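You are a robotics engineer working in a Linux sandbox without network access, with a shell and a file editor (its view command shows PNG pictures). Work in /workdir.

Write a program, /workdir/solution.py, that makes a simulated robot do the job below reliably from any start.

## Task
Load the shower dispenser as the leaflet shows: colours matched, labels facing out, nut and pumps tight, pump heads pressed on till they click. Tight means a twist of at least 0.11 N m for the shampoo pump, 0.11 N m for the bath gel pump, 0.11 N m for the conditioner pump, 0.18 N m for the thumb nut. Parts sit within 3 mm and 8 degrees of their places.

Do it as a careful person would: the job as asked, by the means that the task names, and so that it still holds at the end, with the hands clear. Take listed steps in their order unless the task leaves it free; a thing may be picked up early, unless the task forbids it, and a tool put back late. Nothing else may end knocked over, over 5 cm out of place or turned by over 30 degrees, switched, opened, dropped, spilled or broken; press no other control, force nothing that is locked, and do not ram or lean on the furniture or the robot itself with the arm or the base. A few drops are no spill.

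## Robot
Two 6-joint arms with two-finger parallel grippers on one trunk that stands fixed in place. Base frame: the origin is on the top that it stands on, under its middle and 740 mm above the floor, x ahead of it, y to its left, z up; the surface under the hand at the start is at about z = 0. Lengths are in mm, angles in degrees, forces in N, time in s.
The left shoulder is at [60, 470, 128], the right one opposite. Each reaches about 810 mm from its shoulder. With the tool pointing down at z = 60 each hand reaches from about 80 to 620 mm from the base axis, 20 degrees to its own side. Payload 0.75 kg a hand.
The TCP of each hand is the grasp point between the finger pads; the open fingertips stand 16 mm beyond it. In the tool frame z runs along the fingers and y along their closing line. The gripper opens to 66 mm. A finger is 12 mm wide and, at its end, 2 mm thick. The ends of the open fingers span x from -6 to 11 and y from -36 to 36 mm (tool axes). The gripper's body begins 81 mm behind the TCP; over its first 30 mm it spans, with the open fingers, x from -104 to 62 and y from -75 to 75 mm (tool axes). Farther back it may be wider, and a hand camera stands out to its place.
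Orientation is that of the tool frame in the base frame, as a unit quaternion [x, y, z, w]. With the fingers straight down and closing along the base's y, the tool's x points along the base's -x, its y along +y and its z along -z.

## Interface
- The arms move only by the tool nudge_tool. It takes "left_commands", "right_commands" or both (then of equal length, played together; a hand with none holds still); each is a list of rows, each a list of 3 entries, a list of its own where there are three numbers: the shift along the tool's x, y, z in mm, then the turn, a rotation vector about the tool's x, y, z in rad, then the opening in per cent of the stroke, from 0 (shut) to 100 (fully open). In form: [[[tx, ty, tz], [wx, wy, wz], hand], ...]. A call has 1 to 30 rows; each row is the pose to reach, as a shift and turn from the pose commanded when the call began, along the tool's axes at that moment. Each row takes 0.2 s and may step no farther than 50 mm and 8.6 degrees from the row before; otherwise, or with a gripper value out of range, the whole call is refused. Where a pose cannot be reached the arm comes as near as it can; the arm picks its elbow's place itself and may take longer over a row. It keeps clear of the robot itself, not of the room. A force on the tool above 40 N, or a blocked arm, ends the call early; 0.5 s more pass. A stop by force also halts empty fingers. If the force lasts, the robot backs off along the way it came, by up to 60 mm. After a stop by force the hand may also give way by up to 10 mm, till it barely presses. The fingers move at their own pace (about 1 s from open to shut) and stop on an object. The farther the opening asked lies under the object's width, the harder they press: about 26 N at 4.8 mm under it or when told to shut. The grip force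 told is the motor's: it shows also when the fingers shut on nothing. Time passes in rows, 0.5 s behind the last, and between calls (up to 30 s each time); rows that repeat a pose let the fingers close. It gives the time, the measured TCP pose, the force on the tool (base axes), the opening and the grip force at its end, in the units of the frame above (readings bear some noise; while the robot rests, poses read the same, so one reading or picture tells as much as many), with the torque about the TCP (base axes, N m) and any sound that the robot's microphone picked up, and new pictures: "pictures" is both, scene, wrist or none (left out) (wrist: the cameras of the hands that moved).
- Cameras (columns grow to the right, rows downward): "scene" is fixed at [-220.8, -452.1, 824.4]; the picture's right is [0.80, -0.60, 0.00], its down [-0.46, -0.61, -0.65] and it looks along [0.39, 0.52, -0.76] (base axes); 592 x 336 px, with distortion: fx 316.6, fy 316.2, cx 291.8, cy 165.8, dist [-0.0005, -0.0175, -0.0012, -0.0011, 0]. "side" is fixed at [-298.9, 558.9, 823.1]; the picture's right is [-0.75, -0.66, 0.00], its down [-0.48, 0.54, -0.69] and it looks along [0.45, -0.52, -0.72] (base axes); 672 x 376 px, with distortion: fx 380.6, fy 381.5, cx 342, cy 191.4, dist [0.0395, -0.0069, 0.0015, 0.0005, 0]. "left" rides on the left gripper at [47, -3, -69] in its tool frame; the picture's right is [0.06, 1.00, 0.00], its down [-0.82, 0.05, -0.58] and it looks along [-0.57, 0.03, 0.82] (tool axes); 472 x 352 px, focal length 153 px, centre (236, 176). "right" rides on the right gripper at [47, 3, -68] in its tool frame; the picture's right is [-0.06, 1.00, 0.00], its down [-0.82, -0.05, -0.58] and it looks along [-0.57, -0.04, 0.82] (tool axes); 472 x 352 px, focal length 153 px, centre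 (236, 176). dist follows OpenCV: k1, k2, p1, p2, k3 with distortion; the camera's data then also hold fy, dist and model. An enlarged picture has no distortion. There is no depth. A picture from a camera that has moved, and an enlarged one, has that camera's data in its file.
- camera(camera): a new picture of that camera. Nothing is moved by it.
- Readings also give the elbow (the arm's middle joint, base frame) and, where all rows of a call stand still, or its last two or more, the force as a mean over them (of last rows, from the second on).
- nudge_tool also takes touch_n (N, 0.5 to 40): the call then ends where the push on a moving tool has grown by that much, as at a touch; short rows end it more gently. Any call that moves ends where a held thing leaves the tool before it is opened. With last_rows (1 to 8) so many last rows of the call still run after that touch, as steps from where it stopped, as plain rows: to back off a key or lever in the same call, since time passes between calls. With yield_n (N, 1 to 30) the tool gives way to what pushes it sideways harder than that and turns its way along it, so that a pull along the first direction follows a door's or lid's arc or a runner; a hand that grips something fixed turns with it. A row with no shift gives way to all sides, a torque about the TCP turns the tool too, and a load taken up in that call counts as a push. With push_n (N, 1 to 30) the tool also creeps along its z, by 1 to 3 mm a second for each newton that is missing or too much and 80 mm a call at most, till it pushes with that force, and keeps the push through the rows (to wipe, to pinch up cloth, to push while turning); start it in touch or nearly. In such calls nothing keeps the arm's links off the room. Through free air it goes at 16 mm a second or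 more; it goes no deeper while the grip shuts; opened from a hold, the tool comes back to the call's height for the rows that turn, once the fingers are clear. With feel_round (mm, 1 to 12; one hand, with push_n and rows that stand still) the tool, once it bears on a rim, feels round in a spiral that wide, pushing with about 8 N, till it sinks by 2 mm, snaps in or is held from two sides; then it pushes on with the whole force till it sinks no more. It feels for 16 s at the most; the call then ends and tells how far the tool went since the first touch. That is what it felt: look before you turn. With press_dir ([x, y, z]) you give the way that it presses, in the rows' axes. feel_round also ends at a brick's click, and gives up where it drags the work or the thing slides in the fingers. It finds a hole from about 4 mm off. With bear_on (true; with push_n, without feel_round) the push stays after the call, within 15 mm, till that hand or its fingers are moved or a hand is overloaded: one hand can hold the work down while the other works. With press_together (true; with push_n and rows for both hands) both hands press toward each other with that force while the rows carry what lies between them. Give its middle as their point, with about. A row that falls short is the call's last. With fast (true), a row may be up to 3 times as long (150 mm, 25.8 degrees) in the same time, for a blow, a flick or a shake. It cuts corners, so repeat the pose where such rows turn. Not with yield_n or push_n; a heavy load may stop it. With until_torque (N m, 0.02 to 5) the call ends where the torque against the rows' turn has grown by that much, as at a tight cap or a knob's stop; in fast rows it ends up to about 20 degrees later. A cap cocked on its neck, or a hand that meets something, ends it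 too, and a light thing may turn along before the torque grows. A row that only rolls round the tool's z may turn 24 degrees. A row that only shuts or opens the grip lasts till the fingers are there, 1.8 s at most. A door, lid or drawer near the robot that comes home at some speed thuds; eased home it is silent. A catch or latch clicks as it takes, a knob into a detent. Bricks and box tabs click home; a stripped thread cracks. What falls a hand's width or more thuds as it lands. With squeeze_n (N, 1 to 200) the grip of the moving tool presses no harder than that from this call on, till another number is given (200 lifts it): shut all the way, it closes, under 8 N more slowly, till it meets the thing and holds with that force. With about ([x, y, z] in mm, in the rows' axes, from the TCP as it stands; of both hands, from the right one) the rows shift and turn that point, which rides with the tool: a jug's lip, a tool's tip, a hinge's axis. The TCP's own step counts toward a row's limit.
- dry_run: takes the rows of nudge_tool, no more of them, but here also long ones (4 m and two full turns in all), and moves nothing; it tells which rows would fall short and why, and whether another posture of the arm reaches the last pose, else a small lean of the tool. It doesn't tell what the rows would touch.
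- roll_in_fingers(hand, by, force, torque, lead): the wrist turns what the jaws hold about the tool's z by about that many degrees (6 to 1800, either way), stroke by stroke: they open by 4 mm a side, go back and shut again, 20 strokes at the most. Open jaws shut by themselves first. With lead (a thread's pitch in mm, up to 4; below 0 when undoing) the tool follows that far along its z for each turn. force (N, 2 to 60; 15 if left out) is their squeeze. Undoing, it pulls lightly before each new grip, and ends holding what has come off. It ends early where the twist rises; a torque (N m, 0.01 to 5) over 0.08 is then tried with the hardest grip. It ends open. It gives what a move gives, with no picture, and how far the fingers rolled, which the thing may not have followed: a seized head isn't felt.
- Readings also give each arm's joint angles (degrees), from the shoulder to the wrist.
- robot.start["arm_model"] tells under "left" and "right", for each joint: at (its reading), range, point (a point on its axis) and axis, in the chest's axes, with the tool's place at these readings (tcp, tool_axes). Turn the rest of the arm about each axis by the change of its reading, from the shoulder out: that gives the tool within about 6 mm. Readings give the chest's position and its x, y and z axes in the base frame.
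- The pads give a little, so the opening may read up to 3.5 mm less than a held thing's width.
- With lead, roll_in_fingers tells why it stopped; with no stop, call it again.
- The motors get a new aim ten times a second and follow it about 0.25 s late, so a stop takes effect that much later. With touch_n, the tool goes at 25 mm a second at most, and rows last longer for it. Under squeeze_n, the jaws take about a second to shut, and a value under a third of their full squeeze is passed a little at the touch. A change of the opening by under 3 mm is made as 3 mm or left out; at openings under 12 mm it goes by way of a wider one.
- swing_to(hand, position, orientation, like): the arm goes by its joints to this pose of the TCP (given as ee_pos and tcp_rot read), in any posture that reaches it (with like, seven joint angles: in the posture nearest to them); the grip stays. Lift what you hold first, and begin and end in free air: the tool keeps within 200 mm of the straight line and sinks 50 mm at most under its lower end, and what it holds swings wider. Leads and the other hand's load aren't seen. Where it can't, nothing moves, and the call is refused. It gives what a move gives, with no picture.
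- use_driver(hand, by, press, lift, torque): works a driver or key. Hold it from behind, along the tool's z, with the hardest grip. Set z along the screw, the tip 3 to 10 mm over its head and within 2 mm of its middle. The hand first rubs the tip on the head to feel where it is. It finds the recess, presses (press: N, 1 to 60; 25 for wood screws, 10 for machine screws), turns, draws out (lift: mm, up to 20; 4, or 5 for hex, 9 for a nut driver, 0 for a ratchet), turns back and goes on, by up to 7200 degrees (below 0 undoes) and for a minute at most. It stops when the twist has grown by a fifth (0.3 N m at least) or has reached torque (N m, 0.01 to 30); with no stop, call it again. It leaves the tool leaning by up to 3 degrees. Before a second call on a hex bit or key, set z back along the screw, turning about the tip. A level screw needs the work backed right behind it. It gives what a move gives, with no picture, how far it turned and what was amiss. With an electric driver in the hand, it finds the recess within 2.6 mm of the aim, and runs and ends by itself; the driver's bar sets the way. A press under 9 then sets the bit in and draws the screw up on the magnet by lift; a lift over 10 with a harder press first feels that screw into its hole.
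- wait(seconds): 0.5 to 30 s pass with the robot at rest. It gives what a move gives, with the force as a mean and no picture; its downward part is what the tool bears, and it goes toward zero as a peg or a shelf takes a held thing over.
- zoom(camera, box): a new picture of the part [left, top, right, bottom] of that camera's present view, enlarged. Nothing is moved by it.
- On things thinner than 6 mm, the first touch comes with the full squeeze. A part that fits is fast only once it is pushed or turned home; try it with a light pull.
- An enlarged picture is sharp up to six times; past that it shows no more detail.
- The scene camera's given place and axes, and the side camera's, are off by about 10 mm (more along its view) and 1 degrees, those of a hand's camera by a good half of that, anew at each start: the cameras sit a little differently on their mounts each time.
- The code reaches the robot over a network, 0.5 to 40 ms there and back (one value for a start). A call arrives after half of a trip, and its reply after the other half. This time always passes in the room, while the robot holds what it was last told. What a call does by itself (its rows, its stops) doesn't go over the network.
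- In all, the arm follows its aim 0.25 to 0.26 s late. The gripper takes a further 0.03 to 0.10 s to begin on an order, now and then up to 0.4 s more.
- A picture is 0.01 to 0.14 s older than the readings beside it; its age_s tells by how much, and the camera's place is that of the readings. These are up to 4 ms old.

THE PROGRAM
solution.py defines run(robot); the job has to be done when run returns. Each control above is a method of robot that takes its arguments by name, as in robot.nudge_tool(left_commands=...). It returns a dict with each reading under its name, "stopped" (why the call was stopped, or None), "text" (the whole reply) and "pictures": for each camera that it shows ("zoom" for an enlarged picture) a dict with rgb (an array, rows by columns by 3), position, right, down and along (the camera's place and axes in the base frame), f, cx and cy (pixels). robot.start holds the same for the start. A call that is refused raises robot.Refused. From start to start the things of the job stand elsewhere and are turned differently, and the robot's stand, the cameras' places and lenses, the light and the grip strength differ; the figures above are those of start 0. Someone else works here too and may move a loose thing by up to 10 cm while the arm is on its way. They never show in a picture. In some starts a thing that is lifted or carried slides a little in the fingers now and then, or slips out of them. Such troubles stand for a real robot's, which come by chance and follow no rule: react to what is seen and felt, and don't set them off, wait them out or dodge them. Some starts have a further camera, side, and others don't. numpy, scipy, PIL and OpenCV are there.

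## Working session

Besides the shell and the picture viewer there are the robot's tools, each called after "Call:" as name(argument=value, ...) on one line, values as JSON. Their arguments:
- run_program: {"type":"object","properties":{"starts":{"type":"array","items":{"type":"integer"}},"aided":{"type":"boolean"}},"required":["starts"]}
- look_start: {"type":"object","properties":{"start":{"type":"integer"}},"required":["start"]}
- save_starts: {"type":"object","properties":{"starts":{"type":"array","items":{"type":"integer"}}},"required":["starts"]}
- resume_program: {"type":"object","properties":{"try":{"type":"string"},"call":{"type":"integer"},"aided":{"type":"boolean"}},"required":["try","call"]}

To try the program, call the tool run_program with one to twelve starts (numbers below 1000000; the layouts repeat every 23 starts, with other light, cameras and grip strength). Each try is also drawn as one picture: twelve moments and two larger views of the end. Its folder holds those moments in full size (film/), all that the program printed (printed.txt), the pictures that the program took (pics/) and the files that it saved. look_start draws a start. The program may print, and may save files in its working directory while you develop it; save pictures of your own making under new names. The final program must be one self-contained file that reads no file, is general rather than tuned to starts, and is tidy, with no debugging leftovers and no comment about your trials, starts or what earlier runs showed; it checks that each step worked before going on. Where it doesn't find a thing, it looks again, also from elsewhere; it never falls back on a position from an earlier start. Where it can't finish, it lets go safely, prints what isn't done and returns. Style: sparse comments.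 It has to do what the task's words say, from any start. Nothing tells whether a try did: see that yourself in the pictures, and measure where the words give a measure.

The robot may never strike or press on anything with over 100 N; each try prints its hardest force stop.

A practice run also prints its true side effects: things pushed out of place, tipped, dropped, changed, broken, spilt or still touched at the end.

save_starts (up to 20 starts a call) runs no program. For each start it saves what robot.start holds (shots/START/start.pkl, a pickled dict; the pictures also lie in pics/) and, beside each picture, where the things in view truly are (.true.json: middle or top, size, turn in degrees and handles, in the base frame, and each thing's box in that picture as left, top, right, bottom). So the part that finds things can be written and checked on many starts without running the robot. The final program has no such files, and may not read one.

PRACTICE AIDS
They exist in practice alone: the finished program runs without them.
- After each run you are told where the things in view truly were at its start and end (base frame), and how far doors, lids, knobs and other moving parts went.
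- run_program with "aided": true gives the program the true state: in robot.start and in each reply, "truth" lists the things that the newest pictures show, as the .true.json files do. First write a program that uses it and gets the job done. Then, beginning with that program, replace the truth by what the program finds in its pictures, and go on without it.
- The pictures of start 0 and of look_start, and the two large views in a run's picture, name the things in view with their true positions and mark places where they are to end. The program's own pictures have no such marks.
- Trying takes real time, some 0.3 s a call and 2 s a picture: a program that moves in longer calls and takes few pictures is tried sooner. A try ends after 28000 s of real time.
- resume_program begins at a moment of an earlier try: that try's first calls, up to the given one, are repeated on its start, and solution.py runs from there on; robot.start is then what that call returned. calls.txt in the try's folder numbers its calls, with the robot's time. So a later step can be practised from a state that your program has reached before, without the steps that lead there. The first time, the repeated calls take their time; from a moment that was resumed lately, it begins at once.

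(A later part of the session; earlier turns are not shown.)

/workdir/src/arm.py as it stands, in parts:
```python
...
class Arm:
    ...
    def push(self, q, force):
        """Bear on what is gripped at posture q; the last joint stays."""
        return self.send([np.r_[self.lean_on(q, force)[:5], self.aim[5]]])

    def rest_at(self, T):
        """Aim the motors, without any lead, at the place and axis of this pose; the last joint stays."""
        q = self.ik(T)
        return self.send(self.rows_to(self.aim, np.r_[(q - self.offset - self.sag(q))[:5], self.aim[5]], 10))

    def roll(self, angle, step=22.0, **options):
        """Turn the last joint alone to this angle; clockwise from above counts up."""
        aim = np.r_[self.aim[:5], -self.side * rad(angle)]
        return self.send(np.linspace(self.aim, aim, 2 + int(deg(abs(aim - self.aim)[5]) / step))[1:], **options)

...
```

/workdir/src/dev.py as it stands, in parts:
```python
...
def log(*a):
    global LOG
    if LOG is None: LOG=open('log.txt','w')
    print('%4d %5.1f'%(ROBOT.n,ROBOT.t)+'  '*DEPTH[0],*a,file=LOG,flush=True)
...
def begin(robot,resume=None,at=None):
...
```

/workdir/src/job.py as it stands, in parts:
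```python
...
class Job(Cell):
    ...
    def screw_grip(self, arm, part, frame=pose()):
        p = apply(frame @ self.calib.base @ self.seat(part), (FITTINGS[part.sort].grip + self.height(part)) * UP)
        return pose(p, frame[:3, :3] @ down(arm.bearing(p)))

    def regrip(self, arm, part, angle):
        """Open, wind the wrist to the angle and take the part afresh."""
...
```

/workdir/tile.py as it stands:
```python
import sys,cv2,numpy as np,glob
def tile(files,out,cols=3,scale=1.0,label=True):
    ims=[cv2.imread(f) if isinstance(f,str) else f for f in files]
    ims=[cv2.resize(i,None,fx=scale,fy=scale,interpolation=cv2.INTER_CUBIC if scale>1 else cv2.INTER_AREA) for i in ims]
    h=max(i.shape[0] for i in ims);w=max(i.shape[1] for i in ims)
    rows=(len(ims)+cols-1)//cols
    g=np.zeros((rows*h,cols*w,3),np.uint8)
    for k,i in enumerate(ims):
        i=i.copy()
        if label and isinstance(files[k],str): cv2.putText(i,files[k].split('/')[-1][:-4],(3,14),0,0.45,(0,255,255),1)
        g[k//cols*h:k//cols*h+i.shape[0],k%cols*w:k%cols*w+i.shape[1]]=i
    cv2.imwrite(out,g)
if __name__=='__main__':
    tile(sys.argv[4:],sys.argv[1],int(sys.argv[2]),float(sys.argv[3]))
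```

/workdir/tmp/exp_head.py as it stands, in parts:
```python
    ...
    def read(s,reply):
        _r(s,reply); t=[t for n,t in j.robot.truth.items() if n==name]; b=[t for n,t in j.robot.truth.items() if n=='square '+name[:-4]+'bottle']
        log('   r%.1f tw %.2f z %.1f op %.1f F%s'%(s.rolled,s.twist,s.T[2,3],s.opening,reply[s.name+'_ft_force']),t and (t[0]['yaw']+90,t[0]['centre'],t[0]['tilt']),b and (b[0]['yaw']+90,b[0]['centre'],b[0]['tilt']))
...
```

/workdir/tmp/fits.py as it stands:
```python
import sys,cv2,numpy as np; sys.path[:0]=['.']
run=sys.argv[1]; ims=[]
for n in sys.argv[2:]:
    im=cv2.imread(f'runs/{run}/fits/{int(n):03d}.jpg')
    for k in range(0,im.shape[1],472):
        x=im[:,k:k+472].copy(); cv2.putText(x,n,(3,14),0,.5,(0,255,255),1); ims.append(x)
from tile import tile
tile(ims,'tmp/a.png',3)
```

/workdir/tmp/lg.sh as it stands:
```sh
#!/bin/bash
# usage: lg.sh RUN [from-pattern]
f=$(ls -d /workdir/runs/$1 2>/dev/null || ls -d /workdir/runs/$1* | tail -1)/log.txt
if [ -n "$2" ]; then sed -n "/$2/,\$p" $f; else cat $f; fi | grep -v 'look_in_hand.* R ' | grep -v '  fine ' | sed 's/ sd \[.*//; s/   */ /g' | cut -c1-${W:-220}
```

```bash
cd /workdir; cat tmp/exp_head.py; cat > solution.py <<'E'
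exec(open('/workdir/tmp/exp_head.py').read())
def run(robot):
    j=begin(robot,'/workdir/runs/037_start4/ck_s897.pkl'); arm=j.active; part=j.parts['pump','orange']
    def tr():
        j.robot.camera(camera='scene'); t=j.robot.truth; return t['bath gel pump']['yaw']+90
    def go(n):
        tw=[]
        for k in range(n):
            arm.roll(arm.rolled+5); tw.append(arm.twist)
            if arm.twist>.25: break
        return np.round(tw,2)
    y0=tr()
    for trial,(first,back) in enumerate([(135,1),(180,1),(45,1),(135,1),(135,1),(180,6),(135,6),(135,6)]):
        j.regrip(arm,part,-150); q=arm.q
        arm.push(q,rz(rad(first))@[3,0,0]); tw=go(9); log('trial',trial,'back',back,'first',tw,tr())
        if tw[-1]>.25:
            for k in range(3):
                arm.roll(arm.rolled-back); arm.push(q,rz(2.1*(k+trial))@[0,-8,-1]); tw=go(5); log('   lean',(k+trial)%3,tw,tr())
                if tw[-1]<.25: break
        arm.push(q,np.zeros(3)); b=(y0-tr())%360; arm.roll(max(-170,arm.rolled-(b if b<180 else 0)-1)); arm.rest_at(j.screw_grip(arm,part,arm.drift))
E
```

```text
import sys; sys.path.insert(0,'/workdir/src')
import dev
from dev import *
dev.SAVE=0; dev.FINELOG=False
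def setup(robot,ck,name='bath gel pump',key=('pump','orange')):
    j=begin(robot,ck); arm=j.active; part=j.parts[key]
    _r=Arm.read
    def read(s,reply):
        _r(s,reply); t=[t for n,t in j.robot.truth.items() if n==name]; b=[t for n,t in j.robot.truth.items() if n=='square '+name[:-4]+'bottle']
        log('   r%.1f tw %.2f z %.1f op %.1f F%s'%(s.rolled,s.twist,s.T[2,3],s.opening,reply[s.name+'_ft_force']),t and (t[0]['yaw']+90,t[0]['centre'],t[0]['tilt']),b and (b[0]['yaw']+90,b[0]['centre'],b[0]['tilt']))
    Arm.read=read
    return j,arm,part
```

Call:
resume_program(try="runs/037_start4", call=650, aided=true)

```text
start 4: the program ran to its end; ended at 732 s after 183 calls; force stops 0; side effects: hk pump b is still touched; picture: runs/043_start4/film.png
truly, at the start (base frame, mm): square shampoo bottle middle [302.0, 197.0, 63.0], turned -95.0 degrees; square bath gel bottle middle [179.0, 120.0, 63.0], turned -82.0 degrees; square conditioner bottle middle [215.0, 323.0, 63.0], turned -94.0 degrees; locking yoke middle [63.0, 221.0, 17.0], turned -64.0 degrees; thumb nut middle [60.0, -104.0, 8.0], turned -63.0 degrees; shampoo pump middle [220.0, -382.0, 79.0], turned -90.0 degrees; bath gel pump middle [220.0, -258.0, 79.0], turned -90.0 degrees; conditioner pump middle [220.0, -320.0, 79.0], turned -90.0 degrees; shampoo pump head middle [91.0, -293.0, 11.0], turned -69.0 degrees; bath gel pump head middle [5.0, -343.0, 11.0], turned -61.0 degrees; conditioner pump head middle [125.0, -193.0, 11.0], turned -118.0 degrees; leaflet middle [457.0, -84.0, 133.0], turned -75.0 degrees
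truly, at the end (base frame, mm): square shampoo bottle middle [160.0, 10.0, 71.0], turned -92.0 degrees; square bath gel bottle middle [160.0, -49.0, 71.0], turned -90.0 degrees; square conditioner bottle middle [160.0, -110.0, 71.0], turned -90.0 degrees; locking yoke middle [182.0, -49.0, 116.0], turned -90.0 degrees; thumb nut middle [212.0, -50.0, 126.0], turned 113.0 degrees; shampoo pump middle [160.0, 10.0, 85.0], turned -120.0 degrees; bath gel pump middle [160.0, -49.0, 87.0], turned 121.0 degrees; conditioner pump middle [220.0, -320.0, 79.0], turned -90.0 degrees; shampoo pump head middle [91.0, -293.0, 11.0], turned -69.0 degrees; bath gel pump head middle [5.0, -343.0, 11.0], turned -61.0 degrees; conditioner pump head middle [125.0, -193.0, 11.0], turned -118.0 degrees; leaflet middle [457.0, -84.0, 133.0], turned -75.0 degrees
```

```bash
cd /workdir; W=150 tmp/lg.sh 043 | grep -E "trial|lean"
```

```text
 663 620.9 trial 0 back 1 first [0.13 0.08 0.24 0.25 0.25 0.28] 189.0
 667 623.1 lean 0 [0.29] 189.0
 671 625.4 lean 1 [0.26] 190.0
 675 627.6 lean 2 [0.41] 190.0
 691 638.8 trial 1 back 1 first [0.18 0.21 0.21 0.24 0.07 0.27] 190.0
 695 640.9 lean 1 [0.3] 191.0
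 699 643.1 lean 2 [0.39] 191.0
 703 645.3 lean 0 [0.28] 189.0
 722 658.4 trial 2 back 1 first [0.04 0.06 0.07 0.08 0.07 0.1 0.02 0.05 0.08] 168.0
 738 669.6 trial 3 back 1 first [0.18 0.2 0.22 0.23 0.24 0.34] 191.0
 742 671.8 lean 0 [0.32] 190.0
 747 674.7 lean 1 [0.19 0.26] 190.0
 751 676.9 lean 2 [0.37] 190.0
 764 686.0 trial 4 back 1 first [0.17 0.22 0.25] 198.0
 777 694.4 trial 5 back 6 first [0.22 0.23 0.27] 200.0
 785 699.5 lean 2 [0.09 0.06 0.08 0.08 0.09] 184.0
 800 709.7 trial 6 back 6 first [0.19 0.19 0.2 0.23 0.28] 193.0
 808 714.9 lean 0 [0.17 0.03 0.05 0.08 0.03] 177.0
 821 723.7 trial 7 back 6 first [0.14 0.18 0.26] 201.0
 829 729.0 lean 1 [ 0.03 0.11 -0. 0. 0.04] 184.0
```

```bash
cd /workdir; python tmp/fits.py 042_start10 124 126 127 129; W=190 tmp/lg.sh 042_start3 | grep -B12 -A25 "held thing left" | grep -v "home" | head -50
```

```text
1288 1045.7 fit#446 look pink 0.86 n361 [0.0 0.1 0.1 | -0.1 0.0 -0.2]
1288 1045.7 < plan_to_seat None
1290 1045.7 < plan_to_seat {36.7, right, {T([-0. -6.9 16.7] y90 l147), 31, 9, T([0. 0. 0.] y0 l0)}, T([ 162.2 -112. 118.4] y-121 l0)}
1290 1045.7 > take right conditioner pump {T([-0. -6.9 16.7] y90 l147), 31, 9, T([0. 0. 0.] y0 l0)}
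1293 1056.2 < go right T([ 164.8 -116.5 185. ] y96 l147) q[ 65. -15. 120. 22. 47. 138.]
1294 1056.2 fit#447 look pink 0.94 n451 [0.3 -0.5 -0.1 | 0.2 0.1 -0.1]
1295 1057.1 < settle True [-0.7 -0.3 -0.7 | -0.0 0.0 -0.2]
1296 1057.1 fit#448 look pink 0.96 n507 [-0.1 0.0 -0.0 | 0.0 0.0 -0.1]
1298 1058.9 < settle True [-0.2 -0.3 1.8 | 0.2 -0.3 -0.2]
1299 1058.9 fit#449 look pink 0.98 n589 [0.2 -0.1 0.1 | -0.0 0.0 -0.0]
1300 1059.8 < settle True [0.4 0.1 0.4 | 0.2 -0.2 -0.6]
1301 1060.9 < set_opening 0.0 -> 29.6 33N
1302 1063.2 ! nudge_tool stopped in row 7 (right hand): the held thing left the tool; the commanded pose is now the []
1302 1063.2 > recover conditioner pump the right arm was stopped: stopped in row 7 (right hand): the held thing left the tool; th
1303 1063.9 < set_opening 0.0 -> 0.0 23N
1304 1065.2 < set_opening 39.0 -> 38.9 0N
1305 1066.4 > load conditioner pump
1305 1066.4 > bring conditioner pump
1305 1066.4 > inspect conditioner pump
1309 1073.1 < go right T([177. -88.5 159.4] y-107 l180) q[73. 9. 92. -0. 79. -1.]
1310 1073.1 fit#450 look pink R 0.00 n0 [0.0 0.0 0.0 | 0.0 0.0 0.0]
1310 1073.1 > recover conditioner pump the conditioner pump is not where it was
1311 1073.9 < set_opening 66.0 -> 66.0 0N
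1312 1075.2 > load conditioner pump
1312 1075.2 > bring conditioner pump
1315 1077.0 < go right T([184.2 -64.5 253.7] y-107 l180) q[73. 14. 67. 0. 99. -0.]
1319 1079.0 < go right T([ 94.8 -30.1 223.7] y-121 l180) q[86. 17. 69. 0. 95. 26.]
1323 1081.5 < go right T([ 262.1 -101.7 223.7] y-92 l180) q[ 61. 12. 76. -0. 93. -27.]
1324 1081.5 < spot conditioner pump T([290.6 -53. 113. ] y-138 l0)
1324 1081.5 > inspect conditioner pump
1327 1086.5 < go right T([330.5 -79. 272.4] y151 l180) q[ 55. 29. 40. 0. 111. 84.]
1328 1086.5 fit#451 look pink R 0.09 n327 [9.0 3.3 -0.0 | 0.0 -0.0 4.5]
1328 1086.5 > recover conditioner pump the conditioner pump is not where it was
1329 1087.4 < set_opening 66.0 -> 66.0 0N
1330 1088.7 > load conditioner pump
1330 1088.7 > bring conditioner pump
1333 1091.2 < go right T([338.2 -55.6 253.7] y-179 l180) q[ 56. 36. 31. 0. 113. 55.]
1337 1093.9 < go right T([227.2 17.6 223.7] y-136 l180) q[ 71. 38. 34. -0. 109. 27.]
1341 1098.0 < go right T([334.8 -49.5 238.3] y-40 l165) q[ 51. 32. 43. 16. 105. -84.]
```

View /workdir/tmp/a.png

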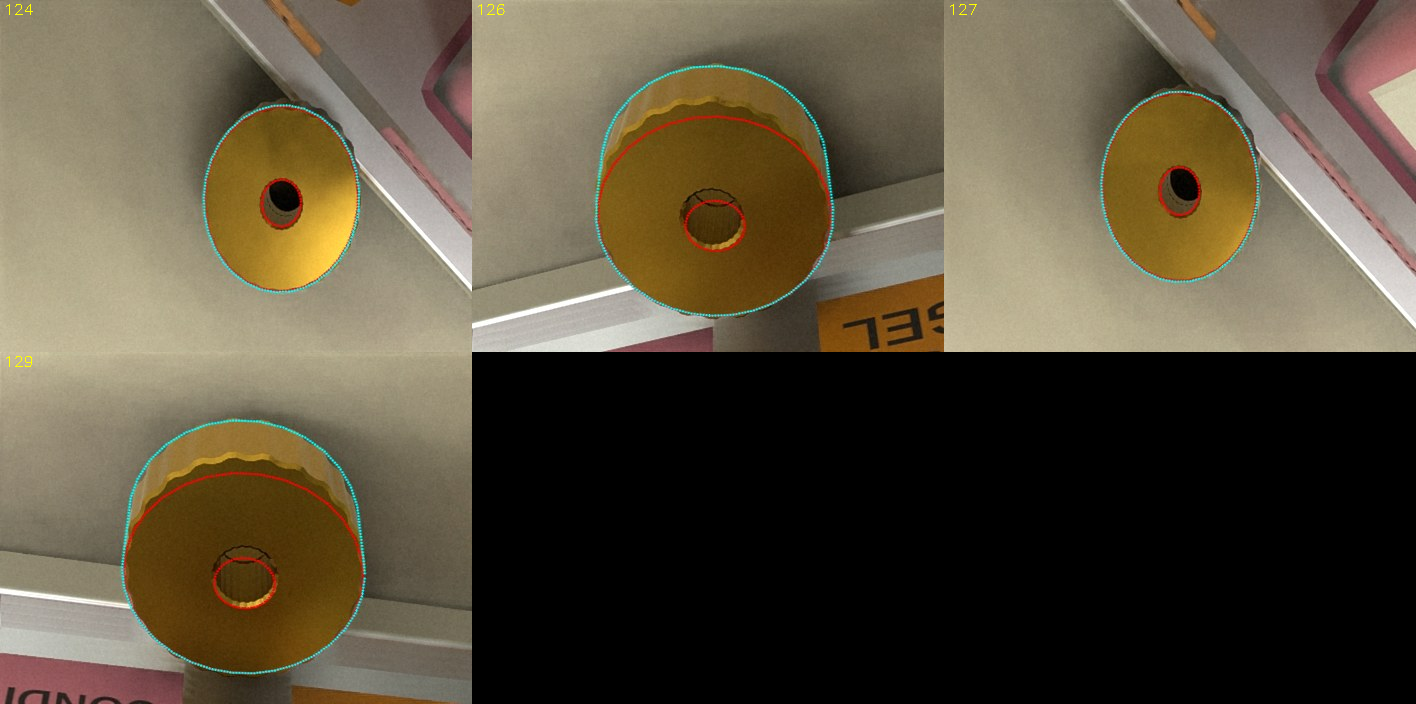

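```bash
cd /workdir; W=170 tmp/lg.sh 042_start7 | grep -B7 -A4 -E "passed its limit"; W=170 tmp/lg.sh 042_start7 | grep -B6 -A12 -E "> recover" | cut -c1-130;  W=170 tmp/lg.sh 042_start5 | grep -B6 -A9 -E "> recover .* head"| cut -c1-130
```

```text
 310 231.9 fit#118 look black 0.74 n341 [1.3 -2.1 -0.6 | 0.1 1.5 0.3]
 312 233.4 < settle True [0.4 -0.0 -0.9 | 0.4 -0.3 0.2]
 313 233.4 fit#119 look black 0.73 n340 [-0.1 -0.4 -0.1 | -0.1 0.2 0.0]
 317 236.5 < settle False [-0.9 -1.5 0.9 | -0.2 0.2 0.7]
 318 236.5 fit#120 look black 0.65 n338 [-0.1 -0.1 -0.5 | 0.1 0.0 -0.0]
 326 242.3 < settle False [-0.8 -1.7 0.4 | -0.1 0.4 0.9]
 327 243.2 < set_opening 46.0 -> 46.2 0N
 332 246.9 ! nudge_tool stopped in row 1 (left hand): the force on the tool passed its limit at 40 N (the readings ['stops so far: 1, the hardest at 40 N']
 332 246.9 < settle False [0.0 0.2 -4.6 | 0.2 0.4 0.7]
 333 248.3 < set_opening 0.0 -> 38.9 28N
 335 249.4 fit#121 look_in_hand black 0.93 n285 [-0.7 0.4 3.4 | 0.0 -0.2 -1.3]
 339 255.2 < go left T([165. -19.8 179.2] y91 l179) q[ 78. 30. 57. -1. 94. -11.]
 762 618.9 < plan_to_seat {9.3, right, {T([ 2.3 0.6 19.5] y-165 l180), 31, 9, T([0. 0. 0.] y0 l0)}, T([166. -47.8 118.4] y60 l0)}
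 762 618.9 > take right bath gel pump {T([ 2.3 0.6 19.5] y-165 l180), 31, 9, T([0. 0. 0.] y0 l0)}
 765 623.1 < go right T([ 228.3 -253.2 171.2] y-132 l180) q[ 52. -15. 117. -0. 78. 4.]
 766 623.1 fit#226 look orange 0.71 n474 [0.3 0.9 0.9 | 0.1 -0.0 0.9]
 767 623.9 < settle True [0.3 0.6 0.6 | 0.2 -0.2 -0.0]
 768 623.9 fit#227 look orange 0.41 n441 [-1.0 -1.3 1.3 | 0.7 -0.8 0.0]
 768 623.9 > recover bath gel pump the bath gel pump is not where it was
 769 624.7 < set_opening 46.6 -> 46.6 0N
 770 626.1 > load bath gel pump
 770 626.1 > bring bath gel pump
 773 627.8 < go right T([ 254.3 -221.1 245.9] y-128 l180) q[52. -8. 96. 0. 92. -0.]
 777 629.7 < go right T([ 158.1 -184.7 215.9] y-135 l180) q[ 71. -11. 104. -0. 87. 26.]
 781 632.3 < go right T([ 336.1 -282.8 207.3] y-146 l165) q[ 34. 5. 89. -0. 101. -0.]
 782 632.3 < spot bath gel pump T([ 227.1 -254.8 112.4] y-55 l0)
 782 632.3 > inspect bath gel pump
 785 634.7 < go right T([ 254.4 -221.8 264. ] y-128 l180) q[52. -8. 92. 0. 96. -1.]
 786 634.7 fit#228 look orange R 0.98 n356 [-0.2 -0.1 -0.6 | -0.1 0.3 3.4]
 787 634.7 fit#229 look orange 0.99 n358 [-0.0 0.0 -0.1 | 0.0 0.1 0.2]
 788 634.7 < plan_to_seat {9.4, right, {T([-1.2 2.1 19.5] y-60 l180), 31, 9, T([0. 0. 0.] y0 l0)}, T([166. -47.8 118.4] y-45 l0)}
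--
1275 1029.7 < plan_to_seat {1.2, right, {T([-2.1 1.2 24. ] y-30 l180), 25.2, 7, T([0. 0. 0.] y0 l0)}, T([164.5 12. 141.6] y0 l0)}
1275 1029.7 > take right shampoo head {T([-2.1 1.2 24. ] y-30 l180), 25.2, 7, T([0. 0. 0.] y0 l0)}
1278 1033.4 < go right T([ 52.4 -183.2 63.9] y-35 l180) q[ 92. -4. 128. -0. 56. -53.]
1279 1033.4 fit#331 look green 0.81 n339 [-0.9 0.6 0.4 | -0.1 -0.1 -0.1]
1280 1034.2 < settle True [-0.7 1.1 0.9 | 0.4 0.1 -0.3]
1281 1034.2 fit#332 look green 0.48 n349 [-2.2 1.1 -4.9 | -0.2 0.3 0.3]
1281 1034.2 > recover shampoo head the shampoo head is not where it was
1282 1035.0 < set_opening 40.9 -> 40.9 0N
1283 1036.3 > load shampoo head
1283 1036.3 > bring shampoo head
1286 1039.2 < go right T([ 54.1 -141.2 245.9] y-89 l180) q[91. -5. 93. 0. 93. -0.]
1290 1041.8 < go right T([ -16.7 -113.2 215.9] y-132 l180) q[102. 1. 91. -0. 88. 54.]
1294 1044.8 < go right T([ 136.6 -181.8 215.9] y-79 l180) q[ 75. -12. 105. -0. 86. -26.]
1295 1044.8 < spot shampoo head T([ 55.2 -184.7 0.1] y-5 l0)
1295 1044.8 > inspect shampoo head
1298 1047.1 < go right T([ 56. -141.9 136.9] y-89 l180) q[ 91. -3. 111. 0. 72. -0.]
1299 1047.1 fit#333 look green R 1.00 n301 [-0.7 0.2 -0.4 | -0.0 -0.1 -0.1]
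1300 1047.1 fit#334 look green 0.99 n302 [-0.1 0.0 0.1 | 0.0 -0.1 -0.0]
1302 1047.1 < plan_to_seat {2.0, right, {T([-3.5 0.9 23.5] y-15 l170), 25.2, 7, T([0. 0. 0.] y0 l0)}, T([164.5 12. 141.6] y0 l0)}
1449 1224.8 fit#335 look orange R 0.99 n311 [-0.8 1.2 -2.2 | -0.1 -0.1 0.6]
1450 1224.8 fit#336 look orange 1.00 n310 [0.0 0.0 -0.1 | 0.0 -0.0 -0.0]
1452 1224.8 < plan_to_seat {1.6, right, {T([ 1. 0.6 24.3] y-150 l170), 25.2, 7, T([0. 0. 0.] y0 l0)}, T([159.9 50.5 141.6] y0 l0)}
1452 1224.8 > take right bath gel head {T([ 1. 0.6 24.3] y-150 l170), 25.2, 7, T([0. 0. 0.] y0 l0)}
1455 1228.2 < go right T([ 55.3 -191.5 63.6] y-128 l170) q[ 96. -10. 135. -9. 48. 50.]
1456 1228.2 fit#337 look orange 0.00 n333 [-0.1 -0.0 -0.0 | -0.0 0.0 0.0]
1456 1228.2 > recover bath gel head the bath gel head is not where it was
1457 1229.0 < set_opening 41.0 -> 41.0 0N
1458 1230.2 > load bath gel head
1458 1230.2 > bring bath gel head
1461 1232.8 < go right T([ 56.7 -144.3 246. ] y-89 l180) q[91. -6. 94. 0. 93. -0.]
1465 1235.5 < go right T([ -11.1 -118.5 216. ] y-132 l180) q[101. 0. 92. 0. 88. 53.]
1469 1238.4 < go right T([ 138.9 -184.6 216. ] y-80 l180) q[ 75. -12. 105. -0. 86. -26.]
1470 1238.4 < spot bath gel head T([ 21.3 -150.9 0.8] y4 l0)
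1470 1238.4 > inspect bath gel head
1473 1241.3 < go right T([ 42.9 -107.8 137.7] y-113 l180) q[ 93. 3. 104. -0. 73. 26.]
```

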